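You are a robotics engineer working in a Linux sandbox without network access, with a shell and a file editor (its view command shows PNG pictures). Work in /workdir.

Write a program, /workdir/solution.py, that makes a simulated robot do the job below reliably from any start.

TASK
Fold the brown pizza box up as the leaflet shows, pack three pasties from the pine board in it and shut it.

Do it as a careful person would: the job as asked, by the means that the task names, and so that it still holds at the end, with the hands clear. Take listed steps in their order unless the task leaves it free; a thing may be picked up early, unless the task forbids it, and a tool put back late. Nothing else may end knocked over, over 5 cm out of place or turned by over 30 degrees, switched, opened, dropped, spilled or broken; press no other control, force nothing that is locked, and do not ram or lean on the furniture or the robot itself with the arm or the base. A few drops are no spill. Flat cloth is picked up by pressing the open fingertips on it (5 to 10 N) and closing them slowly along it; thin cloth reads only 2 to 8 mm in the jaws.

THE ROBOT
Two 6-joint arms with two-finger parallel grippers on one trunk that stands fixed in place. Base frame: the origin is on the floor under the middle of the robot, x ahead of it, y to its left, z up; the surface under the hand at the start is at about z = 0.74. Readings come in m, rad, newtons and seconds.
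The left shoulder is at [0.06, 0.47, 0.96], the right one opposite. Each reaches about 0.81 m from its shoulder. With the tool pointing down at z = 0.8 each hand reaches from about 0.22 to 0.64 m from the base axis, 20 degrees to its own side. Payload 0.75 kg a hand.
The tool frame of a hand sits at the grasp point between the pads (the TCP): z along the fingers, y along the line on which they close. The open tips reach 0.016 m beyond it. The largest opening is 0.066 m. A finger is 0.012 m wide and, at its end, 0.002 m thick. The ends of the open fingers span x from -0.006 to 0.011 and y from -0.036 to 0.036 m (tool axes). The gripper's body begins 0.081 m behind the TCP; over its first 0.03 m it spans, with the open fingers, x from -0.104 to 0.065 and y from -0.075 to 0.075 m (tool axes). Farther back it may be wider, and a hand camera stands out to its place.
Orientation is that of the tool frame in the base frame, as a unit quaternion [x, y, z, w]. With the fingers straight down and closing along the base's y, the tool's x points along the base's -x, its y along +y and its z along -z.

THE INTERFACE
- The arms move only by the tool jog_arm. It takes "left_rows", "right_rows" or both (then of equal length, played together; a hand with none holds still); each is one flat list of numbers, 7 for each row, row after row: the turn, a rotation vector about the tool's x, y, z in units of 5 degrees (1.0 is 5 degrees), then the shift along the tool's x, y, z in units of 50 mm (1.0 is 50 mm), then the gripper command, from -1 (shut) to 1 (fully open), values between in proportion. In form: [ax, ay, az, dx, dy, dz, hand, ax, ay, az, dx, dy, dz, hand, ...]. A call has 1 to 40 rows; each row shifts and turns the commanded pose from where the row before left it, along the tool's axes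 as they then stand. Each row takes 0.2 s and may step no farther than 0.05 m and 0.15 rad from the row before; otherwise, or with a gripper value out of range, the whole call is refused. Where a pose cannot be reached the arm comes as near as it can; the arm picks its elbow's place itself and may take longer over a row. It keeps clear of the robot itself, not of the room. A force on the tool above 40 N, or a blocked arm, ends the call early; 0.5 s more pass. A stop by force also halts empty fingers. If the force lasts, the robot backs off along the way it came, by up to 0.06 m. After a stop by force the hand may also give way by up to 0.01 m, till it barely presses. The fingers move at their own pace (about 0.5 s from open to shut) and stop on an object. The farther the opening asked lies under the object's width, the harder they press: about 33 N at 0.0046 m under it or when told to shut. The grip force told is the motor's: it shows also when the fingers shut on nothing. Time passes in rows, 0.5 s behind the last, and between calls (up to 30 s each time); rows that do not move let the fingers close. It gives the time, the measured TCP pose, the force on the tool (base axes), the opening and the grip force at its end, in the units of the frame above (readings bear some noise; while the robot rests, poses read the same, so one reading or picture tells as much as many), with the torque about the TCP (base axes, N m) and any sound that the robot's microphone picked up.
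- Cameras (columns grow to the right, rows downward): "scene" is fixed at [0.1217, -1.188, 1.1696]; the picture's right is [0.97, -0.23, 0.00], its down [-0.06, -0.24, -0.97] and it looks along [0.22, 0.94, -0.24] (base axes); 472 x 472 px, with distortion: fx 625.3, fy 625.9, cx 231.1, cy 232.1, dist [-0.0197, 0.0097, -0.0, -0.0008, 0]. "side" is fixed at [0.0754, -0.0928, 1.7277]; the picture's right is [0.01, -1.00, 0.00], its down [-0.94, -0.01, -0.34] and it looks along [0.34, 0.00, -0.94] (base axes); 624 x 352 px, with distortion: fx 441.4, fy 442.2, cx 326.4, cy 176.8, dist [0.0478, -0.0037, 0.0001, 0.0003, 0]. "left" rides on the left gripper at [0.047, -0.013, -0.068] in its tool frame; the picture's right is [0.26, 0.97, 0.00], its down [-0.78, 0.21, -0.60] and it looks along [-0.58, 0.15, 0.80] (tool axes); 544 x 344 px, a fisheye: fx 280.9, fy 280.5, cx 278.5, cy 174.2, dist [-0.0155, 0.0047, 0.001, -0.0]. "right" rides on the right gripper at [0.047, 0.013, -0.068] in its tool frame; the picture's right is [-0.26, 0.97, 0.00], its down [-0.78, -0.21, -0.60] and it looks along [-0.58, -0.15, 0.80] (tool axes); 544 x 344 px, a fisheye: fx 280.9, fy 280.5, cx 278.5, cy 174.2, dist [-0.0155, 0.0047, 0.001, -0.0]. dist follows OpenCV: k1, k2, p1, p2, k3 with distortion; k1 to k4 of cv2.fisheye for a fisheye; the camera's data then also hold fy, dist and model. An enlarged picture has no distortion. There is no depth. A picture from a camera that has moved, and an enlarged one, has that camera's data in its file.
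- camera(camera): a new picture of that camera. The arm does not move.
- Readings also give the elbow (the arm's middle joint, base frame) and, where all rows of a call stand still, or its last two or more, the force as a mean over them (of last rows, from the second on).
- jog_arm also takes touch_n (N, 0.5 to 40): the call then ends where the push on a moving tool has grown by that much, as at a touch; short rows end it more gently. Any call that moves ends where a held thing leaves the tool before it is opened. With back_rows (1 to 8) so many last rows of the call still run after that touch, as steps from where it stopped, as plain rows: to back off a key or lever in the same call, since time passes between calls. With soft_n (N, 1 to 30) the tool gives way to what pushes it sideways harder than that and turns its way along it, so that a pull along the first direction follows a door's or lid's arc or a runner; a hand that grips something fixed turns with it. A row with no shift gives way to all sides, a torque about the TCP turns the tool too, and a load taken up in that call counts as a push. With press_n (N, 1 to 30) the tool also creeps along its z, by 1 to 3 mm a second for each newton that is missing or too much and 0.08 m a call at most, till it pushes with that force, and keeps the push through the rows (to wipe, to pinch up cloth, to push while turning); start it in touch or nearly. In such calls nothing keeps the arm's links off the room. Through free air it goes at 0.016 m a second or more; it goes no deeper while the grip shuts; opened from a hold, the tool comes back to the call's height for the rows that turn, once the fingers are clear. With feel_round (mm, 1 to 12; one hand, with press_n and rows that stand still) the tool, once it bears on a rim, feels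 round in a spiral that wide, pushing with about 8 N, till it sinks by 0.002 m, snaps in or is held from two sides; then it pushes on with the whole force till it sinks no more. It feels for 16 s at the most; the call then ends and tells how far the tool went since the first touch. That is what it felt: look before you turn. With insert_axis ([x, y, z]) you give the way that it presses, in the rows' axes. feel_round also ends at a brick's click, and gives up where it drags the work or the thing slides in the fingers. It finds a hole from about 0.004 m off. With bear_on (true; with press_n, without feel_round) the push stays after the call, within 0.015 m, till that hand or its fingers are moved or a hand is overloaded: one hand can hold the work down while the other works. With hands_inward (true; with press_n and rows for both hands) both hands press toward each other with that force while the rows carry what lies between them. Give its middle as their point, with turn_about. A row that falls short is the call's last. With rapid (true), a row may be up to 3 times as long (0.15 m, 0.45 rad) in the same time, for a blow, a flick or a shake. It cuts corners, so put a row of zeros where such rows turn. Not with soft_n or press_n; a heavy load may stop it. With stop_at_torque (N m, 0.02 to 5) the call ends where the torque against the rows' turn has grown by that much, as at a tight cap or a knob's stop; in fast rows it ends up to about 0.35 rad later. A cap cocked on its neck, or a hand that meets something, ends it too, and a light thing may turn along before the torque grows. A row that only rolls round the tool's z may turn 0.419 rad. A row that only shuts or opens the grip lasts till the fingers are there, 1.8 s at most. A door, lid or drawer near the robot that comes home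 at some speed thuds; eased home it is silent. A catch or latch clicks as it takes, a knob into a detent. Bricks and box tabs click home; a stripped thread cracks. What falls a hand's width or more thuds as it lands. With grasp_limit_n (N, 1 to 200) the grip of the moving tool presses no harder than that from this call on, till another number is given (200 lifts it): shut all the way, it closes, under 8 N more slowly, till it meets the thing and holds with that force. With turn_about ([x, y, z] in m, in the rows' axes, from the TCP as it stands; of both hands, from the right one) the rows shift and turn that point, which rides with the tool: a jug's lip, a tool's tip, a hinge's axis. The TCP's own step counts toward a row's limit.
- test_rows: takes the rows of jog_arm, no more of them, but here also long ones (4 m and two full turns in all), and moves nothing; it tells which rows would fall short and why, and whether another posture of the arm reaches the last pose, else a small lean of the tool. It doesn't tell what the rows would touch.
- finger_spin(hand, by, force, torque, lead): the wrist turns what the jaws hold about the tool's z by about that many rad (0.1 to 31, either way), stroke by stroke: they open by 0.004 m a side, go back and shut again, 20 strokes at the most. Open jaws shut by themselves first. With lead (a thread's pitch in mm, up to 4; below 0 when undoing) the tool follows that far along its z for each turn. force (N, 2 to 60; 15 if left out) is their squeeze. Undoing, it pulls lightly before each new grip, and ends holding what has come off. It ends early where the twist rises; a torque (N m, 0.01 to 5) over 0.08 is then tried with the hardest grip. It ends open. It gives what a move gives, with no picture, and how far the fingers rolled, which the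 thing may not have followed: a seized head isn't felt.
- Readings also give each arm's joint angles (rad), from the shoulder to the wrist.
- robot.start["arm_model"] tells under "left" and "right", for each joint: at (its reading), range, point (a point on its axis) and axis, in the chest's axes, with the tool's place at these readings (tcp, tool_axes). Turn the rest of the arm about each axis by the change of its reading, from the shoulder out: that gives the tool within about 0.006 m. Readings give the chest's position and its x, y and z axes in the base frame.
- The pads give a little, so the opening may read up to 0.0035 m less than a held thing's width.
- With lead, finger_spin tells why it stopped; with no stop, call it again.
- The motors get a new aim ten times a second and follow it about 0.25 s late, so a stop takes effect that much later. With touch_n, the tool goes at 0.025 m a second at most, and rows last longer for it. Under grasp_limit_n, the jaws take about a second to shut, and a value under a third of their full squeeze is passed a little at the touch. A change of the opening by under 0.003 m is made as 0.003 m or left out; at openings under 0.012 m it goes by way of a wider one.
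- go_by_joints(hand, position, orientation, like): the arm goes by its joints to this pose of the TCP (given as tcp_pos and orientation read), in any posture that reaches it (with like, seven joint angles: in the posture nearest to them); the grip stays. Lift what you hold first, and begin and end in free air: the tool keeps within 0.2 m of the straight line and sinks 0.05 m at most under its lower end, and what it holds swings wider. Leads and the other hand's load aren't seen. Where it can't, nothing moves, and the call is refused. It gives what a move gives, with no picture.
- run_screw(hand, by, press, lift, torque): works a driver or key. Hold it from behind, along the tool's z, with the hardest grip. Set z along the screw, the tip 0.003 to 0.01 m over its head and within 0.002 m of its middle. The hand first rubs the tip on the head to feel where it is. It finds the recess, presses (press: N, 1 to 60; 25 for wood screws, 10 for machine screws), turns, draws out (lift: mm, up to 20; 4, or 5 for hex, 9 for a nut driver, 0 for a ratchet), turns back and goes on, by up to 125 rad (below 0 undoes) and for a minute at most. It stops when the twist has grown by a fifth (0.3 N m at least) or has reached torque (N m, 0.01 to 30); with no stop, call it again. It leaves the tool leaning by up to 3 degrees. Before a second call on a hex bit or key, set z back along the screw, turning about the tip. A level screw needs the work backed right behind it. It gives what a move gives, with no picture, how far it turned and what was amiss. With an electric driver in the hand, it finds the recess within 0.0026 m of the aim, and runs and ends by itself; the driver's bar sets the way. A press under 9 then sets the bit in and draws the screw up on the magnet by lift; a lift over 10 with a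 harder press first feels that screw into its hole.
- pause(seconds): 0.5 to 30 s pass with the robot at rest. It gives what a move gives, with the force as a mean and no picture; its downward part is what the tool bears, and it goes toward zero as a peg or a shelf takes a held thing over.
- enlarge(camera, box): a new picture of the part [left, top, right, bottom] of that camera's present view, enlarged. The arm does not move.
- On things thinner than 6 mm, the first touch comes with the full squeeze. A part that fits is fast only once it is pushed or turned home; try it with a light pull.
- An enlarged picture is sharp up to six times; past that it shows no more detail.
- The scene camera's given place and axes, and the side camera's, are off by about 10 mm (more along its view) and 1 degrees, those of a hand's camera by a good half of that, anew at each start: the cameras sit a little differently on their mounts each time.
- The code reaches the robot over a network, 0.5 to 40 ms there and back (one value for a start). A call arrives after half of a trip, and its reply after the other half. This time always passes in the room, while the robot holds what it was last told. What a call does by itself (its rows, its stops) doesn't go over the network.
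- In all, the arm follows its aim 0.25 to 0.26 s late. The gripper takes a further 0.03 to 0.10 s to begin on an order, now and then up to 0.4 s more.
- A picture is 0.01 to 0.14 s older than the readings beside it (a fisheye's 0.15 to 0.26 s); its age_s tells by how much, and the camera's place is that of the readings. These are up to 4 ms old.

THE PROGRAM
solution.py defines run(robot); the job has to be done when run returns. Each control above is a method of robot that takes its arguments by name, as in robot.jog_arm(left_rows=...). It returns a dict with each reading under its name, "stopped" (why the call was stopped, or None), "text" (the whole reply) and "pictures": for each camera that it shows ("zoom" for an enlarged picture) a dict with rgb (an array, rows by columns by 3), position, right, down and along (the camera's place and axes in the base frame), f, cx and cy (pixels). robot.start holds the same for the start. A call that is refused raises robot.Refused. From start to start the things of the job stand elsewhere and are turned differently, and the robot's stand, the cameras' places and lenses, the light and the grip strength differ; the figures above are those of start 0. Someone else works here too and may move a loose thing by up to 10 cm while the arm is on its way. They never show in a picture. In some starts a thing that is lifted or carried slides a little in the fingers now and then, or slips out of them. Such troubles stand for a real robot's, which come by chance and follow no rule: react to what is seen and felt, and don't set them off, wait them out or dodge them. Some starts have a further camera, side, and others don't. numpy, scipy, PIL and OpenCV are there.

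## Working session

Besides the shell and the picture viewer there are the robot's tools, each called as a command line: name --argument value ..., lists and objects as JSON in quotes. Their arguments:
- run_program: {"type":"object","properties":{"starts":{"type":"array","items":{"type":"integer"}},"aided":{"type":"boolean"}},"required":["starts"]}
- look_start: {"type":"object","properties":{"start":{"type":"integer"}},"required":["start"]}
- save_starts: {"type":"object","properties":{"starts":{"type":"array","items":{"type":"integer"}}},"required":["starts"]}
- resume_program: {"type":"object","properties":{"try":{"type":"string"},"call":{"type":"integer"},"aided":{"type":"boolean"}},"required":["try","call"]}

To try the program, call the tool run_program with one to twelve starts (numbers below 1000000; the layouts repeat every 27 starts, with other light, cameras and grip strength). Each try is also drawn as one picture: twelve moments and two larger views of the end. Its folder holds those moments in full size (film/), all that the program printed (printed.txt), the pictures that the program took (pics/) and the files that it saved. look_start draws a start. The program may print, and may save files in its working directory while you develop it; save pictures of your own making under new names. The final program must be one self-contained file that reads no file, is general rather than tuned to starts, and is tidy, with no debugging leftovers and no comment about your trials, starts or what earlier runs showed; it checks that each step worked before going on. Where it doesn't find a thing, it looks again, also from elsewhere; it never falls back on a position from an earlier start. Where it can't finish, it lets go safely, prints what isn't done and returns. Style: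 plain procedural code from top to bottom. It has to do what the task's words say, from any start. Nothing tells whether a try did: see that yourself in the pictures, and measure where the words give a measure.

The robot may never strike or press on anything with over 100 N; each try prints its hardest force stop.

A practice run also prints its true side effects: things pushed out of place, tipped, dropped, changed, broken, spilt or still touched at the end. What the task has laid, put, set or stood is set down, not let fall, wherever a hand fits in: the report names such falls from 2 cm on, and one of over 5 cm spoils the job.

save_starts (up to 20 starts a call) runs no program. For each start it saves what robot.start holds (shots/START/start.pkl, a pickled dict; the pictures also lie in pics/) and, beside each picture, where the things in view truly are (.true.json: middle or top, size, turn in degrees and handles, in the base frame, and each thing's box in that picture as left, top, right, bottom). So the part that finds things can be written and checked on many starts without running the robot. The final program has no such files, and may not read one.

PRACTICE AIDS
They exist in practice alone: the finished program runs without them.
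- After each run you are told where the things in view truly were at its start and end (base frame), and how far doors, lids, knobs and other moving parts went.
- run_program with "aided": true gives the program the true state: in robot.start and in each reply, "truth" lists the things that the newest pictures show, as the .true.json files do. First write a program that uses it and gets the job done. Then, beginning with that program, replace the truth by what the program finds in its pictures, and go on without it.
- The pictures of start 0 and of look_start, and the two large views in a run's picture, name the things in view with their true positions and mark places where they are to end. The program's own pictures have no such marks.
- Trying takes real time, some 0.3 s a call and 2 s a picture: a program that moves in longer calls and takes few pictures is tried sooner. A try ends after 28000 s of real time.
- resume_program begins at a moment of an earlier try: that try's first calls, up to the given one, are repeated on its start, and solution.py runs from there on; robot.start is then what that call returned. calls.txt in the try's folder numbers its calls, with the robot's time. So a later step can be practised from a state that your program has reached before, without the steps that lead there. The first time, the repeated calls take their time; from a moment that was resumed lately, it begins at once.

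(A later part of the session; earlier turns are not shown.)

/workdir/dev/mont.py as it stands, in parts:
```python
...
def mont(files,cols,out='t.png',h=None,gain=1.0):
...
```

```bash
cd /workdir; cat src/g_lid.py src/k_shut.py; cat dev/h.py dev/w.py; cat solution.py
```

```text
# ---------------------------------------------------------------- the lid, its wings and its flap

def raise_lid():
    """Tips the box by its near wall, slips a finger under the flap and leads the lid up till the back wall stands."""
    def hook(v, z, lean=35):
        return at(np.array([0, v, z]), lengthwise('left', 0, lean), OPEN, 1)

    def behind(angle):
        return hook(96.5 + 222 * cosd(angle), 222 * sind(angle), np.clip(90 - angle, 0, 35))

    move(right=[on_wall('right', -1, z, 44) for z in (90, 65)], left=[hook(388, z) for z in (110, 60)], wait=1, trim=True)
    hold_wall('right', -1, 0)
    move(right=[on_wall('right', -1, 36, pitch=8)], left=[hook(388, 5)], speed=8, spin=2, wait=1)
    move(left=[hook(350, 5)], speed=8)
    move(right=[on_wall('right', -1), on_wall('right', -1, force=(0, 0, -14), rows=2)], speed=4, spin=2)
    move(left=[behind(angle) for angle in (10, 30, 50, 70, 85, 97)], speed=15, wait=40)
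    move(left=[behind(angle) for angle in (85, 70, 55, 45)] + [hook(330, 235)], speed=15)
    release_wall('right', -1)


def wing_name(s):
    return wall_name(s) + ' wing'


def on_panel(name, angles, point, width, finger=0, r=np.eye(3), force=(0, 0, 0), rows=1):
    """A waypoint for the left hand, pointing down the lid, at a panel's point as it stands at these crease angles."""
    x = EST['x'].copy()
    for crease, angle in angles.items():
        x[SLOT[crease]] = angle
    return at(np.array(point, float), r @ lengthwise('left', 0, 90), width, finger, force, rows, panel_frames(x)[name])


def on_bottom(z, force=0, sideways=0, rows=1):
    """A waypoint for the right hand that presses the box onto the table."""
    return at(np.array([0, 40, z]), lengthwise('right', 0, 25), 0, 0, (sideways, 0, -force), rows)


def roll_wing(s):
    """Pinches a wing at its upper end and rolls the hand about the crease."""
    name, start = wing_name(s), known(wing_name(s))

    def pinch(angle, width, back_off=0, rows=1):
        point = [s * (113 + back_off * sind(15)), 288 + back_off * cosd(15), 1.5]
        return on_panel(name, {name: angle, 'back': known('back') + (angle - start) / 10}, point, width, r=rz(-s * 15), rows=rows)

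    move(left=[pinch(start, OPEN, 110), pinch(start, OPEN, 60)], right=[on_bottom(110), on_bottom(20)], wait=1, trim=True)
    move(left=[pinch(start, OPEN)], right=[on_bottom(2), on_bottom(2, 15, rows=2)], speed=12)
    move(left=[pinch(start, 0, rows=3)], wait=2)
    check_grip('left', f'the {name}')
    move(left=[pinch(angle, 0) for angle in np.linspace(start, 130, 8)], speed=8, wait=8)
    check_grip('left', f'the {name}')
    move(left=[pinch(angle, 0) for angle in (110, 95, 80)] + [pinch(80, 30, rows=3), pinch(80, 30, 110)], speed=15)
    move(right=[on_bottom(2), on_bottom(110)])


def squeeze_wing(s):
    """Slides the jaws over the lid's edge from the side, which lays the wing over, and squeezes it onto the lid."""
    def fork(u, width, behind, v=290, push=0, rows=1):
        return {'left': on_panel('lid', {}, [s * u, v, -behind], width, 1, force=(-s * push, 0, 0), rows=rows),
                'right': on_bottom(2, 22, s * push)}

    move(left=[fork(128, 44, 14, v)['left'] for v in (400, 350)], right=[on_bottom(110), on_bottom(20)], wait=1, trim=True)
    move(left=[fork(128, 44, 14)['left']], right=[on_bottom(2), on_bottom(2, 22, rows=2)], speed=12)
    move(**together(fork(108, 44, 14, push=1), fork(95, 44, 13, push=4), fork(82, 42, 11, push=4), fork(70, 32, 5, push=3),
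                    fork(64, 20, 0, push=2), fork(64, 0, 0, rows=3)), speed=4, wait=10)
    check_grip('left', f'the {wing_name(s)}', 2)
    move(**together(fork(64, 40, 5, rows=3), fork(95, OPEN, 9), fork(110, OPEN, 9, 400)), speed=15)
    move(right=[on_bottom(2), on_bottom(110)])


def bend_flap():
    """Pinches the flap and turns the hand about its crease."""
    start = known('flap')

    def pinch(angle, width, back_off=0, rows=1):
        return on_panel('flap', {'flap': angle}, [0, 346 + back_off, 1.5], width, rows=rows)

    move(left=[pinch(start, OPEN, 80), pinch(start, OPEN, 40)], right=[on_bottom(110), on_bottom(20)], wait=1, trim=True)
    move(left=[pinch(start, OPEN)], right=[on_bottom(2), on_bottom(2, 15, rows=2)], speed=12)
    move(left=[pinch(start, 0, rows=3)], wait=2)
    check_grip('left', 'the flap')
    move(left=[pinch(angle, 0) for angle in np.linspace(start, 118, 7)], speed=8, wait=12)
    check_grip('left', 'the flap')
    move(left=[pinch(angle, 0) for angle in (100, 80, 65)] + [pinch(65, 30, rows=3), pinch(65, 30, 70)], speed=15)
    move(right=[on_bottom(2), on_bottom(110)])


def fold_back():
    for _ in range(3):
        shift_box(400, 20)
        attempt(raise_lid)
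        expect('back', 36, 10)
        inspect({'back': 36}, {'back': 0})
        if known('back') > 18:
            return
    raise Trouble('the lid does not stay raised')


def fold_on_lid(name, angle, step, *args):
    """Repeats a step, which checks its own grip, till it has run through and left a crease at about this angle."""
    for _ in range(3):
        shift_box(400, 20)
        done, before = attempt(step, *args), known(name)
        expect('back', known('back'), 5)
        expect('lid', known('lid'), 1)
        inspect(*[{name: a} for a in ([angle] if done else [before, (before + angle) / 2])], spread=6 if done else 15)
        if done:
            return
    raise Trouble(f'the {name} does not fold')


def fold_wings_and_flap():
    for step, angle in ((roll_wing, 74), (squeeze_wing, 94)):
        for s in (-1, 1):
            fold_on_lid(wing_name(s), angle, step, s)
    fold_on_lid('flap', 63, bend_flap)


# ---------------------------------------------------------------- shutting the box

def behind_lid(angle, s, gap, lean, width, push=0, forward=0):
    """A waypoint for the left hand: its front finger on the lid, s from the hinge, the other one behind the box."""
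    point = np.array([0, 96.5, 1.5]) + rx(min(angle, 89)) @ [0, 48.3, 0] + rx(angle) @ [0, s, -1.5 - gap]
    return at(point, lengthwise('left', 0, lean), width, -1, rx(angle) @ [0, 0, push] - [0, forward, 0])


def holding_lid():
    return behind_lid(155, 56, 0, 34, OPEN, 0.5)


def before_box(v, z, lean=45, force=(0, 0), rows=1):
    """A waypoint for the right hand's shut fingers at the front of the box."""
    return at(np.array([0, v, z]), lengthwise('right', 0, lean), 0, 0, (0, *force), rows)


def lead_lid():
    """Leads the lid round till its wings are inside the side walls; the right hand keeps the box from sliding."""
    start = known('back') + known('lid')
    path = [(50, 160, 8, 62, 4), (70, 150, 2, 55, 20), (85, 100, 0, 45, 50, 0.5), (100, 55, 0, 50, OPEN, 1),
            (115, 50, 0, 55, OPEN, 1), (128, 48, 0, 57, OPEN, 1), (140, 50, 0, 49, OPEN, 1), (155, 56, 0, 34, OPEN, 0.5)]
    path = [step for step in path if step[0] > start]
    move(left=[behind_lid(start, 260, 20, 50, 4), behind_lid(start, 215, 30, 62, 4)],
         right=[before_box(-140, 110), before_box(-115, 25)], wait=1, trim=True)
    move(left=[behind_lid(start, 160, 30, 65, 4)], right=[before_box(-100, 25)], speed=15)
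    move(left=[behind_lid(*step) for step in path], speed=10, spin=4,
         right=[before_box(-100, 25, force=(np.interp(step[0], (70, 100, 155), (0, 1.5, 0.5)), 0)) for step in path])


def push_back_wall():
    """Pushes the back wall upright, which takes a lid that is already creased into the tray, and goes on to the lid."""
    def behind(angle, width, lean, gap=0, push=0):
        point = np.array([0, 96.5, 1.5]) + rx(angle) @ [0, 41, -1.5 - gap]
        return at(point, lengthwise('left', 0, lean), width, 1, (0, -push, 0))

    start = known('back')
    move(left=[at(np.array([0, 240, z]), lengthwise('left', 0, 58), 18, 1) for z in (200, 50)],
         right=[before_box(-140, 110), before_box(-115, 25)], wait=1, trim=True)
    move(left=[behind(start - 5, 18, 58, 18)], right=[before_box(-100, 25)], speed=15)
    move(left=[behind(start, 18, 58, 8, 1), behind(87, 18, 58, push=2)], right=[before_box(-100, 25, force=(2, 0))], speed=4)
    move(left=[behind(87, OPEN, 58, push=2), behind(87, OPEN, 46, push=1), holding_lid()],
         right=[before_box(-100, 25, force=(1, 0))], speed=10, spin=3)


def astride(angle, flap, reach=22, push=0):
    """A waypoint for the right hand: one fingertip on the lid, shut to this angle, the other one on the flap."""
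    x = EST['x'].copy()
    x[[SLOT['back'], SLOT['lid'], SLOT['flap']]] = 87, angle - 87, flap
    frames, (axes, origin) = panel_frames(x), box_frame()
    upper, lower = [axes.T @ (r @ [0, v, 0] + t - origin) for (r, t), v in ((frames['lid'], 306), (frames['flap'], 328 + reach))]
    _, dv, dz = upper - lower
    return at(upper, lengthwise('right', 0, np.degrees(np.arctan2(dz, dv))), np.hypot(dv, dz), 1, (0, push, 0))


def tuck_flap():
    """Bends the flap under the lid between the right hand's fingertips, takes both down and presses the lid shut."""
    seen = known('back') + known('lid')
    start = np.clip(seen + 5, 158, 162)
    hover = astride(min(seen, start) - 6, 50)
    move(right=[dict(hover, p=hover['p'] + [0, -15, 35]), hover], wait=1, trim=True)
    steps = ((start, 40), (start, 70, 22, 1), (start, 95, 22, 3), (start, 120, 22, 4), (166, 120, 22, 4), (170, 116, 21, 4),
             (174, 100, 12, 2), (177, 45, 10), (180.5, 0, 8))
    path = [astride(*step) for step in steps]
    move(right=path, speed=4, spin=4, wait=2)
    move(right=[dict(path[-1], p=path[-1]['p'] + shift) for shift in ([0, 0, 15], [0, -30, 80])], speed=15)


def look_at_lid(*outcomes):
    """Looks down on the lid's front edge; tells whether the lid is down."""
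    move(right=[at(np.array([-20, -130, 170]), across('right', 0, 10), OPEN)], wait=2, trim=True)
    loosen(4, 1)
    likely = [dict(back=89, lid=lid, flap=flap) for lid, flap in ((90, 88), (75, 60), (62, 60))]
    if not judge([snapshot('right')], likely + list(outcomes), 5):
        inspect(*likely, *outcomes, spread=5)
    return known('back') + known('lid') > 171


def close_lid():
    """Shuts the lid; the left hand stays over it till it is seen to stay down, so the wings cannot come out again."""
    if known('lid') < 20:
        lead_lid()
    else:
        push_back_wall()
    move(right=[before_box(-150, 40), before_box(-170, 150, 20)])
    for _ in range(4):
        if look_at_lid():
            break
        if known('back') + known('lid') < 137:
            raise Trouble('the wings have not gone into the tray')
        move(left=[holding_lid()], speed=6)
        attempt(tuck_flap, hands=['right'])
    move(left=[behind_lid(155, 56, 5, 34, OPEN), behind_lid(178, 10, 110, 20, OPEN)])


def shut():
    for _ in range(4):
        shift_box(380, -55)
        attempt(close_lid)
        expect('lid', 90)
        move(left=[lookout('left')])
        if look_at_lid(*[dict(back=back, lid=lid, flap=60) for back, lid in ((70, 55), (50, 50), (48, 25), (32, 2))]):
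            return
    raise Trouble('the lid does not stay shut')


# development harness: loads the parts of the program, counts calls, keeps checkpoints and prints the truth
import glob, pickle, copy, os, time, traceback
for _f in sorted(glob.glob('/workdir/src/[a-y]_*.py')): exec(compile(open(_f).read(),_f,'exec'))
np.set_printoptions(linewidth=200,suppress=True,precision=1)
TN={'left side':'near','right side':'far','front wall':'front','wall top':'rim','inner wall':'inner','back wall':'back','lid':'lid','lid flap':'flap',
    'left front ear':'near front ear','right front ear':'far front ear','left back ear':'near back ear','right back ear':'far back ear','left wing':'near wing','right wing':'far wing','left lid wing':'near wing','right lid wing':'far wing'}
DEV={'n':0,'truth':{},'marks':{},'pics':[],'log':[]}
class Proxy:
    def __init__(s,r): s.r=r; s.start=r.start; s.Refused=r.Refused
    def __getattr__(s,k):
        def f(**kw):
            r=getattr(s.r,k)(**kw); DEV['n']+=1; note(r)
            if k=='camera' and kw['camera'] in HANDS: DEV['pics'].append(dict(n=DEV['n'],hand=kw['camera'],pic=r['pictures'][kw['camera']],reading=slim(NOW['reading']),EST=copy.deepcopy(EST),truth=copy.deepcopy(DEV['truth'])))
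            if k=='jog_arm':
                extra=[l for l in r['text'].split('\n') if not l.startswith(('left_','right_','chest','time_s','left joints allow','right joints allow','stops so far'))]
                if extra: print('  !!',DEV['n'],' | '.join(extra)[:200])
                DEV['log'].append(dict(n=DEV['n'],r=slim(r),truth=copy.deepcopy(DEV['truth'])))
            return r
        return f
def slim(r): return {k:v for k,v in r.items() if k not in ('pictures','truth','text')}
def note(r):
    T=DEV['truth']; P=[]
    for t in r.get('truth') or []:
        n=t['name']
        if n=='brown pizza box': T['box']=t
        elif n.startswith('brown pizza box ') and 'now' in t: T[TN.get(n[16:],n[16:])]=t['now']
        elif n=='pasty': P.append(t)
        elif not n.startswith('brown'): T[n]=t
    if P: T['pasties']=P
def mark(name):
    DEV['marks'][name]=copy.deepcopy(dict(n=DEV['n'],ARM=ARM,AIM=AIM,EST=EST,NOW={k:(slim(v) if k=='reading' else v) for k,v in NOW.items() if k not in('robot','seen')},truth=DEV['truth']))
    print(f"[{name}: call {DEV['n']}, {NOW['reading']['time_s']:.0f} s]")
def save():
    pickle.dump(DEV['marks'],open('marks.pkl','wb')); pickle.dump(dict(pics=DEV['pics'],log=DEV['log'],ARM=ARM),open('log.pkl','wb'))
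def init(robot,run=None,name=None):
    R=Proxy(robot); note(robot.start)
    if run is None: return begin(R)
    M=pickle.load(open(glob.glob(f'/workdir/runs/{run}*/marks.pkl')[0],'rb')); m=M[name]; DEV['marks']={k:v for k,v in M.items() if v['n']<=m['n']}
    ARM.update(m['ARM']); AIM.update(m['AIM']); EST.update(m['EST']); NOW.update(clicks=0); NOW.update(m['NOW'],robot=R); DEV['n']=m['n']; DEV['truth']=dict(m['truth'],**DEV['truth'])
def pic(c='side'): return NOW['robot'].camera(camera=c)['pictures'][c]
def tb():
    t=DEV['truth'].get('box'); return '?' if not t else f"box {t['centre'][0]*1e3:.0f},{t['centre'][1]*1e3:.0f},{t['yaw']:.0f}"+(f" tilt{t['tilt']} z{t['centre'][2]*1e3-741:.0f}" if t['tilt'] else '')
def eb(): return f"est {known('x'):.1f},{known('y'):.1f},{known('yaw'):.1f}"
def sh(tag,hand=None,finger=0,*parts):
    o=f"{DEV['n']} {tag}"
    if hand: o+=f" {tip(hand,finger).round(1).tolist()} F{np.array(NOW['reading'][hand+'_force']).round().astype(int).tolist()} w{opening(hand):.0f}"
    print(o,*[f"{DEV['truth'].get(p,'?')}" for p in parts],tb())
def angles(): print("   true"," ".join(f"{short(n)}={DEV['truth'].get(n,0):.0f}" for n in NAMES[1:] if abs(DEV["truth"].get(n,0))>2),tb(),eb())
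def short(n): return "".join(w[0] for w in n.split()) if " " in n else n[:2]
def guarded(f):
    def run(robot):
        try: f(robot)
        except Exception: print(traceback.format_exc()[-700:]); mark('error')
        save()
    return run
# logging wrappers: everything goes to log.txt, the top-level steps leave checkpoints
import builtins
_log=[]
def print(*a,**k):
    _log.append(' '.join(map(str,a))); open('log.txt','a').write(_log[-1]+'\n')
def tp(): return str([(*np.round(np.array(t['centre'])*1e3).astype(int).tolist(),round(t['yaw']),t.get('tilt')) for t in DEV['truth'].get('pasties',[])])
def _after(name,f):
    g=globals()[name]
    def w(*a,**k):
        r=g(*a,**k); f(r,*a); return r
    w.__name__=name; globals()[name]=w
def _before(name):
    g=globals()[name]
    def w(*a,**k):
        mark(name+''.join(str(v) for v in a if isinstance(v,int))+'#%d'%len(DEV['marks'])); return g(*a,**k)
    w.__name__=name; globals()[name]=w
DEV['scores']=[]
def _ins(r,*o):
    angles(); ns=sorted({n for x in o for n in x})
    print('     est',DEV['n'],'' if r or r is None else 'FAILED',*[f'{n}={known(n):.0f}' for n in ns],DEV['scores'][-12:]); DEV['scores']=[]
STEPS=('survey','fold_sides','fold_ears','fold_front','fold_back','fold_wings_and_flap','pack','shut')
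if 'OFFLINE' not in globals():
    _after('fit_box',lambda r,*a:DEV['scores'].append(r[2:])); _after('judge',lambda r,p,o,*a:_ins(r,*o)); _after('survey',_ins)
    _after('slide_blank',lambda r,*a:(print('   slid',DEV['n'],tb(),eb(),DEV['scores']),DEV['scores'].clear()))
    _after('feel_down',lambda r,*a:print('   felt',DEV['n'],r,NOW['reading']['right_force'],tip('right').round(1)))
    _after('view_pasties',lambda r,*a:print('   sees',DEV['n'],[(*p['place'].round().astype(int).tolist(),round(p['yaw']),*p['size'].round().astype(int).tolist(),int(len(p['points'])*2.25)) for p in r],'true',tp()))
    for _n in STEPS+('prise_wall','sweep_wall','sweep_ear','close_front','lock_front','press_rim','raise_lid','roll_wing','squeeze_wing','bend_flap','carry_pasty','lead_lid','tuck_flap','push_back_wall'): _before(_n)
_run=run
def finish():
    mark('end'); angles(); print(tp()); save(); builtins.print(*[l[:200] for l in _log[-4:-1]],sep='\n')
def guarded(f):
    def run(robot):
        try: f(robot)
        except Exception: print(traceback.format_exc()[-700:])
        finish()
    return run
@guarded
def run(robot):
    note(robot.start); _run(Proxy(robot))
exec(open('/workdir/dev/h.py').read()); exec(open('/workdir/dev/w.py').read())
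def drop(u,v,gy):
    pasty = find_pasty(); place, yaw = pasty['place'], pasty['yaw']
    z = feel_down(place, yaw, BOARD + 6, OPEN)
    move(right=[on_pasty(place, yaw, z, 0)], wait=8, grasp_limit_n=4)
    goal=box_frame()[1][:2]+(u,v)
    move(right=[on_pasty(place, yaw, 72, 0)], speed=12)
    move(right=[on_pasty(goal, gy, 72, 0)], speed=25, wait=2)
    move(right=[on_pasty(goal, gy, 72, 60)], wait=5)
    inspect(); view_pasties(at(np.array([0, -75, 170]), across('right', 0, 0), OPEN), True); pic('side'); mark('dropped%d'%u)
@guarded
def run(robot):
    init(robot,'067_start16',[k for k in pickle.load(open('/workdir/runs/067_start16/marks.pkl','rb')) if k.startswith('carry')][0])
    drop(-50,-78,90); drop(50,-108,90); drop(20,-70,20)
```

```bash
cd /workdir; ls runs/070_start16 runs/070_start16/pics | head -80; cat runs/070_start16/log.txt | cut -c1-400; cat dev/v.py dev/mont.py dev/ed.py dev/off.py
```

```text
runs/070_start16:
calls.txt
film
film.png
log.pkl
log.txt
marks.pkl
pics
printed.txt
solution.py

runs/070_start16/pics:
273_right.json
273_right.png
275_right.json
275_right.png
277_right.json
277_right.png
287_left.json
287_left.png
288_right.json
288_right.png
290_right.json
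290_right.png
291_side.json
291_side.png
293_right.json
293_right.png
295_right.json
295_right.png
306_left.json
306_left.png
307_right.json
307_right.png
309_right.json
309_right.png
310_side.json
310_side.png
312_right.json
312_right.png
314_right.json
314_right.png
   sees 234 [(375, -306, 94, 92, 45, 3424), (455, -307, 86, 93, 46, 3480), (534, -309, 93, 94, 44, 3330)] true [(373, -308, 764, -85, 0), (533, -311, 764, -88, 0), (453, -310, 764, -96, 0)]
   sees 236 [(375, -307, 94, 92, 45, 3269), (453, -307, 92, 91, 48, 2553), (534, -313, 78, 89, 55, 3570)] true [(373, -308, 764, -85, 0), (533, -311, 764, -88, 0), (453, -310, 764, -96, 0)]
   felt 239 15.0 [-0.5, -1.5, 6.4] [  -4.9 -254.3   14.7]
   true fr=89 ri=89 in=90 ba=32 fl=64 ne=89 nfe=90 nbe=88 nw=96 fa=89 ffe=90 fbe=88 fw=96 box 379,-59,0 est 381.1,-54.3,-0.6
     est 246  [(214, 3), (115, 4)]
   sees 248 [(331, -126, 77, 65, 48, 2470)] true [(334, -123, 781, -85, 44), (533, -311, 764, -88, 0), (453, -310, 764, -96, 0)]
[dropped-50: call 249, 500 s]
   sees 251 [(454, -308, 85, 92, 46, 3501), (533, -310, 94, 95, 45, 3366)] true [(334, -123, 781, -85, 44), (533, -311, 764, -88, 0), (453, -310, 764, -96, 0)]
   sees 253 [(454, -309, 83, 91, 46, 3321), (533, -309, 95, 92, 45, 2457)] true [(334, -123, 781, -85, 44), (533, -311, 764, -88, 0), (453, -310, 764, -96, 0)]
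   felt 257 13.5 [0.6, -1.1, 7.0] [  75.8 -255.1   15.5]
   true fr=89 ri=89 in=90 ba=32 fl=64 ne=89 nfe=90 nbe=88 nw=96 fa=89 ffe=90 fbe=88 fw=96 box 380,-59,0 est 381.3,-53.7,-0.4
     est 264  [(202, 11), (115, 5)]
   sees 266 [(331, -125, 77, 64, 48, 2463)] true [(334, -122, 781, -85, 44), (487, -176, 752, -155, 0), (533, -311, 764, -88, 0)]
[dropped50: call 267, 524 s]
   sees 269 [(484, -179, 27, 85, 46, 3057), (534, -309, 93, 93, 46, 3415)] true [(334, -122, 781, -85, 44), (487, -176, 752, -155, 0), (533, -311, 764, -88, 0)]
   sees 271 [(482, -178, 25, 85, 39, 2646), (536, -311, 98, 93, 50, 3438)] true [(334, -122, 781, -85, 44), (487, -176, 752, -155, 0), (533, -311, 764, -88, 0)]
  !! 272 stopped in row 11 (right hand): the force on the tool passed its limit at 40 N (the readings are from after the stop); the commanded pose is now the measured one
                                        ~~~~^^^^^^^^^^^
  File "solution.py", line 4, in drop
    z = feel_down(place, yaw, BOARD + 6, OPEN)
  File "<string>", line 10, in w
  File "/workdir/src/i_pack.py", line 93, in feel_down
    move(right=[on_pasty(place, yaw, z, width) for z in (top + 30, top)], speed=10, wait=2, carrying=True)
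    ~~~~^^^^^^^^^^^^^^^^^^^^^^^^^^^^^^^^^^^^^^^^^^^^^^^^^^^^^^^^^^^^^^^^^^^^^^^^^^^^^^^^^^^^^^^^^^^^^^^^^^
  File "/workdir/src/b_arms.py", line 159, in move
    raise Trouble(stop)
<run_path>.Trouble: stopped in row 11 (right hand): the force on the tool passed its limit at 40 N (the readings are from after the stop); the commanded pose is now the measured one

[end: call 272, 533 s]
   true fr=90 ri=89 in=90 ba=32 fl=64 ne=89 nfe=90 nbe=88 nw=96 fa=89 ffe=90 fbe=88 fw=96 box 391,-51,2 est 381.3,-53.7,-0.4
[(347, -115, 781, -82, 43), (487, -176, 752, -155, 0), (533, -311, 764, -88, 0)]
# offline replay of logged pictures
exec(open('/workdir/dev/h.py').read())
def load(run):
    global L
    L=pickle.load(open(sorted(glob.glob(f'/workdir/runs/{run}*/log.pkl'))[0],'rb')); ARM.update(L['ARM']); return L['pics']
class Cam:
    def __init__(s,e): s.e=e
    def camera(s,camera): return dict(pictures={camera:s.e['pic']})
def replay(e,est=True):
    NOW.update(robot=Cam(e),reading=e['reading'])
    if est: EST.update(copy.deepcopy(e['EST']))
    return snapshot(e['hand'])
def overlay(p,scale=2,wire=False):
    im=cv2.resize((255*(p['rgb'][...,::-1]/255.)**(1/1.3)).astype(np.uint8),None,fx=scale,fy=scale,interpolation=cv2.INTER_CUBIC)
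    view,frames=viewpoint(p,EST['x'])[0],panel_frames(EST['x'])
    if wire:
        for q in project(p,view,placed(frames,EDGE_POINTS+[0,0,1.5],EDGE_OWNERS)): cv2.circle(im,tuple(np.int32((q+.5)*scale)),1,(255,0,0),-1)
    flat,own,px,nr=silhouette(p,view,frames); off,found=card_edges(p,px,nr,3)
    wrong=(sample(p['table'],px-4*nr)>0.7)|(sample(p['card'],px+4*nr)>0.7)
    for q,f,w in zip(px,found,wrong): cv2.circle(im,tuple(np.int32((q+.5)*scale)),2,(0,0,255) if w else (0,255,0) if f else (0,255,255),-1)
    return im
def show(ims,cols=2): cv2.imwrite('/workdir/t.png',np.vstack([np.hstack(ims[i:i+cols]+[ims[0]*0]*(cols-len(ims[i:i+cols]))) for i in range(0,len(ims),cols)]))
import sys,glob,cv2,numpy as np
def mont(files,cols,out='t.png',h=None,gain=1.0):
    ims=[cv2.imread(f) for f in files]
    h=h or max(i.shape[0] for i in ims)
    ims=[cv2.resize(i,(int(i.shape[1]*h/i.shape[0]),h),interpolation=cv2.INTER_AREA if i.shape[0]>h else cv2.INTER_CUBIC) for i in ims]
    for i,f in zip(ims,files):
        i[:]=(255*(i/255.)**(1/gain)).astype(np.uint8); cv2.putText(i,f.split('/')[-1][:-4],(4,16),0,0.5,(0,255,255),1)
    rows=[np.hstack(ims[i:i+cols]) for i in range(0,len(ims),cols)]
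    W=max(r.shape[1] for r in rows)
    cv2.imwrite(out,np.vstack([np.pad(r,((0,0),(0,W-r.shape[1]),(0,0))) for r in rows]))
if __name__=='__main__':
    run=sorted(glob.glob('runs/%s*'%sys.argv[1]))[-1] if sys.argv[1]!='last' else sorted(glob.glob('runs/*'))[-1]
    fs=[f for f in sorted(glob.glob(run+'/pics/*%s.png'%sys.argv[2])) if '/000_' not in f]
    if len(sys.argv)>6: fs=eval('fs[%s]'%sys.argv[6])
    mont(fs,int(sys.argv[3]),h=int(sys.argv[4]) if len(sys.argv)>4 else None,gain=float(sys.argv[5]) if len(sys.argv)>5 else 1.3)
def sub(f,a,b,n=1):
    s=open('/workdir/src/'+f).read(); assert s.count(a)==n,(f,a,s.count(a)); open('/workdir/src/'+f,'w').write(s.replace(a,b))
def cut(f,a,b,new):
    s=open('/workdir/src/'+f).read(); i=s.index(a); j=s.index(b,i) if b else len(s); open('/workdir/src/'+f,'w').write(s[:i]+new+s[j:]); return s[i:j]
exec(open('/workdir/dev/h.py').read())
OFFLINE=1
from scipy.spatial import cKDTree, ConvexHull
def surf(V,step=4):
    V=np.array(V,float); o=[]
    for s in ConvexHull(V).simplices:
        a,b,c=V[s]; n=int(max(np.linalg.norm(b-a),np.linalg.norm(c-a),np.linalg.norm(c-b))/step)+1
        o+=[a+(b-a)*i/n+(c-a)*j/n for i in range(n+1) for j in range(n+1-i)]
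    return np.unique(np.round(np.array(o)/step*2)*step/2 if step>3 else np.round(o,1),axis=0)
def rect(x0,x1,y0,y1,z): return [(x,y,z) for x in (x0,x1) for y in (y0,y1)]
FING=surf(rect(-2.7,7.7,0,2,16)+rect(-24,29,6.5,32,-48),3); CARR=surf(rect(-22,27,2,36,-48)+rect(-20,24,0,40,-92),6)
BODY=np.vstack([surf(rect(-20,25,-55,55,-81)+rect(-20,25,-55,55,-100),7),surf(rect(-28,28,-38,38,-100)+rect(-28,28,-38,38,-215),8)])
BLOCK=surf([(x,y,z) for x,z in ((-104,-100),(-113,-122),(-75,-138),(-28,-132),(-28,-115)) for y in (-23,23)],6)
CAM=surf(rect(36,65,-12,12,-60)+rect(25,60,-12,12,-88),6)
def parts(h,q,w):
    p,R,_=true_pose(h,q); P={}
    for f in (-1,1): P['finger%+d'%f]=(FING+[0,w/2,0])*[1,f,1]; P['carr%+d'%f]=(CARR+[0,w/2,0])*[1,f,1]
    P.update(body=BODY,block=BLOCK,cam=CAM+[0,-13*SIDE[h],0])
    return {k:v@R.T+p for k,v in P.items()}
def panel_dist(P,name,frames):
    r,t=frames[name]; L=(P-t)@r; c=np.array(PANELS[name][3],np.float32); dz=np.abs(L[:,2]-1.5)-1.5
    lo,hi=c.min(0),c.max(0); bb=np.maximum(np.maximum(lo-L[:,:2],L[:,:2]-hi),0); d=np.hypot(np.linalg.norm(bb,axis=1),np.maximum(dz,0))
    k=np.argsort(d)[:150]
    return min(np.hypot(max(0,-cv2.pointPolygonTest(c,(float(a),float(b)),True)),max(z,0)) for (a,b),z in zip(L[k,:2],dz[k]))
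def near(h,lim=10,skip=()):
    F=panel_frames(EST['x']); o=[]
    for k,P in parts(h,AIM[h]['q'],AIM[h]['w']).items():
        for n in NAMES:
            if n in skip: continue
            d=panel_dist(P,n,F)
            if d<lim: o.append(f'{k}|{n}:{d:.0f}')
    return ' '.join(o)
WORST={}
def audit(aims):
    n=len(next(iter(aims.values())))
    def low(k,v,info=''):
        if v<WORST.get(k,(1e9,))[0]: WORST[k]=(v,info)
    for i in sorted(set([*range(1,n,2),n-1])):
        a={h:aims[h][i] if h in aims else AIM[h] for h in HANDS}; C={}
        for h in HANDS:
            q=a[h]['q']; P=parts(h,q,a[h]['w']); C[h]=np.vstack(list(P.values()))[::2]
            if h not in aims: continue
            m=np.minimum(q-ARM[h]['range'][:,0],ARM[h]['range'][:,1]-q); low(h[0]+' limit',m.min()*57.3,f'j{m.argmin()}'); low(h[0]+' q5',q[4]*57.3)
            low('stand',np.hypot(np.maximum(C[h][:,0]-165,0),np.maximum(C[h][:,2]-830,0)).min(),h[0])
            for k in P:
                if not k.startswith('finger'): low('table',P[k][:,2].min()-740,h[0]+k)
        low('hands',cKDTree(C['left']).query(C['right'],distance_upper_bound=150)[0].min())
def report(tag=''):
    print(tag,' '.join(f'{k}={v[0]:.0f}{v[1]}' for k,v in sorted(WORST.items()))); WORST.clear()
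_plan=plan
def plan(*a):
    aims=_plan(*a); audit(aims); return aims
def move(speed=30,spin=7,wait=0,trim=False,carrying=False,**args):
    paths={h:args.pop(h) for h in HANDS if h in args}
    for h,a in plan(paths,speed,spin).items(): AIM[h]=a[-1]
def read_joints(h): return AIM[h]['q'] if h in AIM else _rj(h)
def opening(h): return AIM[h]['w']
def look(*a,**k): return True
def pic(*a): pass
def sh(*a): pass
def angles(): pass
def mark(n): report(n)
class Fake:
    Refused=Exception
    def __init__(s,st): s.start=st
def _rj(hand): return inverse(hand,*read_pose(hand),np.array(NOW['reading'][hand+'_joint angles'])[JOINTS])[0]
def box(x,y,yaw=0):
    for k,v in zip(('x','y','yaw'),(x,y,yaw)): expect(k,v)
def fresh(x=400,y=20,yaw=0):
    AIM.clear(); begin(Fake(START)); box(x,y,yaw)
    move(**{h:[mirror_pose(h,400,200,170,across(h,0,0))] for h in HANDS}); WORST.clear()
START=pickle.load(open('/workdir/shots/8/start.pkl','rb')); fresh()
def solve(h,w):
    best=None
    for q6 in (0,-1.5,1.5):
        q,ok=joints_for(h,w['p'],w['R'],np.array([SIDE[h]*0.7,0.5,1.0,0,1.4,q6]))
        if np.abs(forward(h,q)[0]-w['p']).max()<0.5:
            q[5]=(q[5]+np.pi)%(2*np.pi)-np.pi
            m=np.minimum(q-ARM[h]['range'][:,0],ARM[h]['range'][:,1]-q).min()
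            if best is None or m>best[0]: best=(m,q)
    return best or (-9,None)
```

```bash
cd /workdir; grep -n -i "left the tool\|slipped\|not in the jaws" runs/0[5-6]*/log.txt runs/066*/printed.txt | cut -c1-260 | grep -i "carry\|pasty" | head -20; echo; for r in 067_start10 067_start11; do sed -n '/\[pack/,/\[shut/p' runs/$r/log.txt | cut -c1-250; echo ------; done; cat runs/066_start1[01]/printed.txt
```

```text
runs/056_start3/log.txt:15:carry_pasty: stopped in row 4 (right hand): the held thing left the tool; the commanded pose is now the measured one
runs/059_start0/log.txt:75:carry_pasty: the pasty is not in the jaws
runs/062_start4/log.txt:78:carry_pasty: stopped in row 5 (right hand): the held thing left the tool; the commanded pose is now the measured one
runs/067_start10/log.txt:80:carry_pasty: stopped in row 2 (right hand): the held thing left the tool; the commanded pose is now the measured one
runs/067_start10/log.txt:97:carry_pasty: stopped in row 5 (right hand): the held thing left the tool; the commanded pose is now the measured one
runs/067_start11/log.txt:100:carry_pasty: stopped in row 9 (right hand): the held thing left the tool; the commanded pose is now the measured one
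runs/067_start11/log.txt:109:carry_pasty: stopped in row 6 (right hand): the held thing left the tool; the commanded pose is now the measured one
runs/066_start10/printed.txt:3:carry_pasty: the pasty is not in the jaws
runs/066_start11/printed.txt:2:carry_pasty: stopped in row 11 (right hand): the held thing left the tool; the commanded pose is now the measured one

[pack#23: call 222, 473 s]
   true fr=89 ri=89 in=90 ba=35 fl=64 ne=89 nfe=90 nbe=88 nw=96 fa=89 ffe=90 fbe=87 fw=96 box 377,-58,0 est 381.4,-54.4,0.1
     est 230  [(225, 1), (122, 4)]
   sees 232 [] true [(289, -340, 764, -81, 0), (449, -333, 764, -84, 0), (369, -336, 764, -92, 0)]
[carry_pasty#24: call 232, 489 s]
   sees 234 [(293, -340, 99, 94, 45, 3350), (374, -335, 88, 93, 44, 3402), (453, -331, 97, 94, 47, 3593)] true [(289, -340, 764, -81, 0), (449, -333, 764, -84, 0), (369, -336, 764, -92, 0)]
   sees 236 [(294, -339, 98, 91, 45, 3235), (371, -332, 97, 93, 47, 2317), (453, -336, 68, 83, 56, 3084)] true [(289, -340, 764, -81, 0), (449, -333, 764, -84, 0), (369, -336, 764, -92, 0)]
   felt 240 13.5 [-3.3, -2.0, 9.2] [ -89.8 -286.9   15.1]
  !! 243 stopped in row 2 (right hand): the held thing left the tool; the commanded pose is now the measured one
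carry_pasty: stopped in row 2 (right hand): the held thing left the tool; the commanded pose is now the measured one
   true fr=89 ri=89 in=90 ba=35 fl=64 ne=89 nfe=90 nbe=88 nw=96 fa=89 ffe=90 fbe=87 fw=96 box 377,-58,0 est 381.1,-54.2,0.1
     est 252  [(215, 1), (121, 4)]
   sees 254 [] true [(289, -339, 764, -81, 0), (448, -333, 764, -84, 0), (368, -336, 764, -92, 0)]
[carry_pasty#25: call 254, 520 s]
   sees 256 [(293, -337, 100, 93, 46, 3384), (374, -335, 88, 92, 45, 3399), (453, -331, 96, 93, 47, 3532)] true [(289, -339, 764, -81, 0), (448, -333, 764, -84, 0), (368, -336, 764, -92, 0)]
   sees 258 [(294, -338, 99, 91, 44, 3240), (371, -333, 95, 93, 48, 2648), (452, -333, 81, 86, 56, 3458)] true [(289, -339, 764, -81, 0), (448, -333, 764, -84, 0), (368, -336, 764, -92, 0)]
   felt 261 15.0 [0.3, -1.2, 8.9] [ -88.2 -287.1   15. ]
   felt 269 5.0 [-2.0, -2.5, 5.3] [-31.2 -26.7   6.9]
   true fr=89 ri=89 in=90 ba=35 fl=64 ne=89 nfe=90 nbe=88 nw=96 fa=89 ffe=90 fbe=87 fw=96 box 377,-58,0 est 381.2,-54.0,0.1
     est 273  [(219, 1), (120, 3)]
   sees 275 [(352, -80, 91, 87, 41, 2927)] true [(346, -79, 755, -90, 0), (448, -332, 764, -84, 0), (368, -336, 764, -92, 0)]
[carry_pasty#26: call 275, 553 s]
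   sees 277 [(373, -334, 89, 92, 44, 3348), (452, -330, 97, 93, 47, 3546)] true [(346, -79, 755, -90, 0), (448, -332, 764, -84, 0), (368, -336, 764, -92, 0)]
   sees 279 [(373, -335, 87, 92, 45, 3361), (451, -330, 98, 93, 43, 2362)] true [(346, -79, 755, -90, 0), (448, -332, 764, -84, 0), (368, -336, 764, -92, 0)]
   felt 282 15.0 [1.6, 1.1, 5.7] [  -8.4 -278.2   15.8]
  !! 286 stopped in row 5 (right hand): the held thing left the tool; the commanded pose is now the measured one
carry_pasty: stopped in row 5 (right hand): the held thing left the tool; the commanded pose is now the measured one
   true fr=89 ri=89 in=90 ba=35 fl=64 ne=89 nfe=90 nbe=88 nw=96 fa=89 ffe=90 fbe=87 fw=96 box 378,-58,0 est 381.7,-53.7,0.2
     est 295  [(219, 0), (125, 2)]
   sees 297 [(353, -80, 91, 87, 41, 2945), (417, -84, 92, 87, 43, 3098)] true [(347, -79, 755, -90, 0), (414, -85, 755, -90, 0), (448, -332, 764, -84, 0)]
[carry_pasty#27: call 297, 584 s]
   sees 299 [(452, -331, 97, 94, 47, 3584)] true [(347, -79, 755, -90, 0), (414, -85, 755, -90, 0), (448, -332, 764, -84, 0)]
   sees 301 [(452, -331, 95, 91, 46, 3336)] true [(347, -79, 755, -90, 0), (414, -85, 755, -90, 0), (448, -332, 764, -84, 0)]
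   felt 303 16.5 [0.9, -1.1, 7.2] [  68.6 -277.9   16.6]
   felt 310 6.5 [1.1, 2.5, 6.9] [ 1.7 54.8  7.5]
   true fr=89 ri=89 in=90 ba=35 fl=64 ne=89 nfe=90 nbe=88 nw=96 fa=89 ffe=90 fbe=87 fw=96 box 378,-58,0 est 381.5,-54.1,0.2
     est 314  [(224, 1), (123, 2)]
   sees 316 [(353, -80, 91, 87, 42, 2925), (383, -1, 2, 87, 51, 3550), (417, -85, 92, 88, 43, 3132)] true [(347, -79, 755, -90, 0), (414, -85, 755, -90, 0), (379, 0, 755, -180, 0)]
[shut#28: call 317, 617 s]
------
[pack#23: call 234, 484 s]
   true fr=89 ri=90 in=89 ba=30 fl=64 ne=89 nfe=90 nbe=89 nw=96 fa=89 ffe=90 fbe=88 fw=96 box 376,-57,0 est 379.5,-53.4,-0.0
     est 242  [(222, 1), (129, 6)]
   sees 244 [] true [(296, -314, 764, -89, 0), (376, -321, 764, -100, 0), (456, -328, 764, -92, 0)]
[carry_pasty#24: call 244, 500 s]
   sees 246 [(300, -315, 90, 84, 45, 3154), (381, -318, 80, 94, 45, 3404), (460, -325, 89, 95, 47, 3559)] true [(296, -314, 764, -89, 0), (376, -321, 764, -100, 0), (456, -328, 764, -92, 0)]
   sees 248 [(301, -312, 91, 90, 44, 3246), (378, -317, 88, 90, 48, 2353), (458, -330, 71, 90, 56, 3462)] true [(296, -314, 764, -89, 0), (376, -321, 764, -100, 0), (456, -328, 764, -92, 0)]
   felt 253 12.0 [0.2, -0.6, 5.6] [ -82.  -263.1   14.1]
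   felt 261 5.0 [-2.8, -2.4, 6.9] [-32.5 -27.2   6. ]
   true fr=89 ri=90 in=89 ba=30 fl=64 ne=89 nfe=90 nbe=89 nw=96 fa=89 ffe=90 fbe=88 fw=96 box 377,-57,1 est 380.7,-53.1,0.2
     est 265  [(224, 0), (131, 6)]
   sees 267 [(349, -78, 92, 84, 41, 2918)] true [(344, -79, 755, -89, 0), (375, -321, 764, -100, 0), (455, -328, 764, -92, 0)]
[carry_pasty#25: call 267, 532 s]
   sees 269 [(380, -319, 79, 94, 43, 3318), (459, -325, 89, 92, 46, 3537)] true [(344, -79, 755, -89, 0), (375, -321, 764, -100, 0), (455, -328, 764, -92, 0)]
   sees 271 [(380, -320, 79, 91, 45, 3267), (458, -325, 89, 92, 45, 2686)] true [(344, -79, 755, -89, 0), (375, -321, 764, -100, 0), (455, -328, 764, -92, 0)]
   felt 273 16.5 [0.0, 0.2, 6.6] [  -4.6 -267.9   15.4]
   felt 280 6.5 [-2.0, -2.6, 6.8] [ 32.  -26.4  10.7]
   true fr=89 ri=90 in=89 ba=31 fl=64 ne=89 nfe=90 nbe=89 nw=96 fa=89 ffe=90 fbe=88 fw=96 box 378,-47,1 est 381.6,-43.8,0.9
     est 284  [(217, 1), (132, 7)]
   sees 286 [(350, -71, 92, 86, 41, 2907), (412, -79, 92, 86, 43, 3030)] true [(344, -71, 755, -89, 0), (409, -80, 755, -90, 0), (454, -328, 764, -92, 0)]
[carry_pasty#26: call 286, 562 s]
   sees 288 [(459, -326, 89, 93, 48, 3575)] true [(344, -71, 755, -89, 0), (409, -80, 755, -90, 0), (454, -328, 764, -92, 0)]
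   sees 290 [(458, -326, 87, 92, 44, 3330)] true [(344, -71, 755, -89, 0), (409, -80, 755, -90, 0), (454, -328, 764, -92, 0)]
   felt 292 16.5 [1.2, -0.7, 6.3] [  70.1 -285.8   16.3]
  !! 295 stopped in row 9 (right hand): the held thing left the tool; the commanded pose is now the measured one
carry_pasty: stopped in row 9 (right hand): the held thing left the tool; the commanded pose is now the measured one
   true fr=89 ri=90 in=89 ba=31 fl=64 ne=89 nfe=90 nbe=89 nw=96 fa=89 ffe=90 fbe=88 fw=96 box 378,-47,1 est 381.4,-43.9,0.9
     est 304  [(198, 19), (131, 6)]
   sees 306 [(350, -73, 92, 86, 42, 2893), (412, -81, 92, 87, 44, 3037)] true [(344, -71, 755, -89, 0), (409, -80, 755, -90, 0), (428, -203, 752, -126, 0)]
[carry_pasty#27: call 306, 590 s]
   sees 308 [(430, -209, 54, 85, 41, 2889)] true [(344, -71, 755, -89, 0), (409, -80, 755, -90, 0), (428, -203, 752, -126, 0)]
   sees 310 [(427, -208, 54, 83, 40, 2697)] true [(344, -71, 755, -89, 0), (409, -80, 755, -90, 0), (428, -203, 752, -126, 0)]
   felt 321 3.0 [-1.8, -2.1, 5.8] [  41.3 -163.7    4. ]
  !! 323 stopped in row 6 (right hand): the held thing left the tool; the commanded pose is now the measured one
carry_pasty: stopped in row 6 (right hand): the held thing left the tool; the commanded pose is now the measured one
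   true fr=89 ri=90 in=89 ba=31 fl=64 ne=89 nfe=90 nbe=89 nw=96 fa=89 ffe=90 fbe=88 fw=96 box 378,-47,1 est 381.4,-43.9,1.0
     est 332  [(195, 18), (134, 4)]
   sees 334 [(350, -72, 92, 86, 41, 2918), (412, -79, 92, 83, 43, 3010)] true [(344, -71, 755, -89, 0), (409, -80, 755, -90, 0), (427, -202, 752, -129, 0)]
[carry_pasty#28: call 334, 626 s]
   sees 336 [(429, -209, 51, 85, 42, 2891)] true [(344, -71, 755, -89, 0), (409, -80, 755, -90, 0), (427, -202, 752, -129, 0)]
   sees 338 [(426, -207, 51, 84, 39, 2686)] true [(344, -71, 755, -89, 0), (409, -80, 755, -90, 0), (427, -202, 752, -129, 0)]
   felt 349 3.0 [-2.6, -2.7, 6.0] [  39.6 -164.9    4.4]
   felt 357 5.0 [-2.4, -4.2, 6.5] [ 0.9 54.8  7.3]
   true fr=89 ri=90 in=89 ba=31 fl=64 ne=89 nfe=90 nbe=89 nw=96 fa=89 ffe=90 fbe=88 fw=96 box 374,-25,5 est 378.0,-23.6,5.1
     est 361  [(217, 1), (112, 3)]
   true fr=89 ri=90 in=89 ba=31 fl=64 ne=89 nfe=90 nbe=89 nw=96 fa=89 ffe=90 fbe=88 fw=96 box 374,-50,3 est 378.4,-49.6,2.5
     est 369  [(217, 1), (135, 6)]
   sees 371 [(347, -79, 94, 86, 41, 2913), (410, -84, 95, 90, 43, 3127), (394, -18, 1, 88, 48, 3370)] true [(341, -77, 755, -87, 0), (407, -85, 755, -88, 0), (389, -16, 755, 180, 0)]
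[shut#29: call 372, 683 s]
------
stroke: stopped in row 8 (right hand): the force on the tool passed its limit at 40 N (the readings are from after the stop); the commanded pose is now the measured one
squeeze_wing: the near wing is not in the jaws
carry_pasty: the pasty is not in the jaws
The box is folded, packed and shut.
prise_wall: stopped in row 6 (left hand): the force on the tool passed its limit at 40 N (the readings are from after the stop); the commanded pose is now the measured one
carry_pasty: stopped in row 11 (right hand): the held thing left the tool; the commanded pose is now the measured one
The box is folded, packed and shut.
```

```bash
cd /workdir; python - <<'E'
import sys; sys.path.insert(0,'dev')
from mont import mont
d='runs/070_start16/pics/'
mont([d+f for f in ('290_right.png','291_side.png','309_right.png','310_side.png')],2,h=344,gain=1.3)
E
```

```text
(no output)
```

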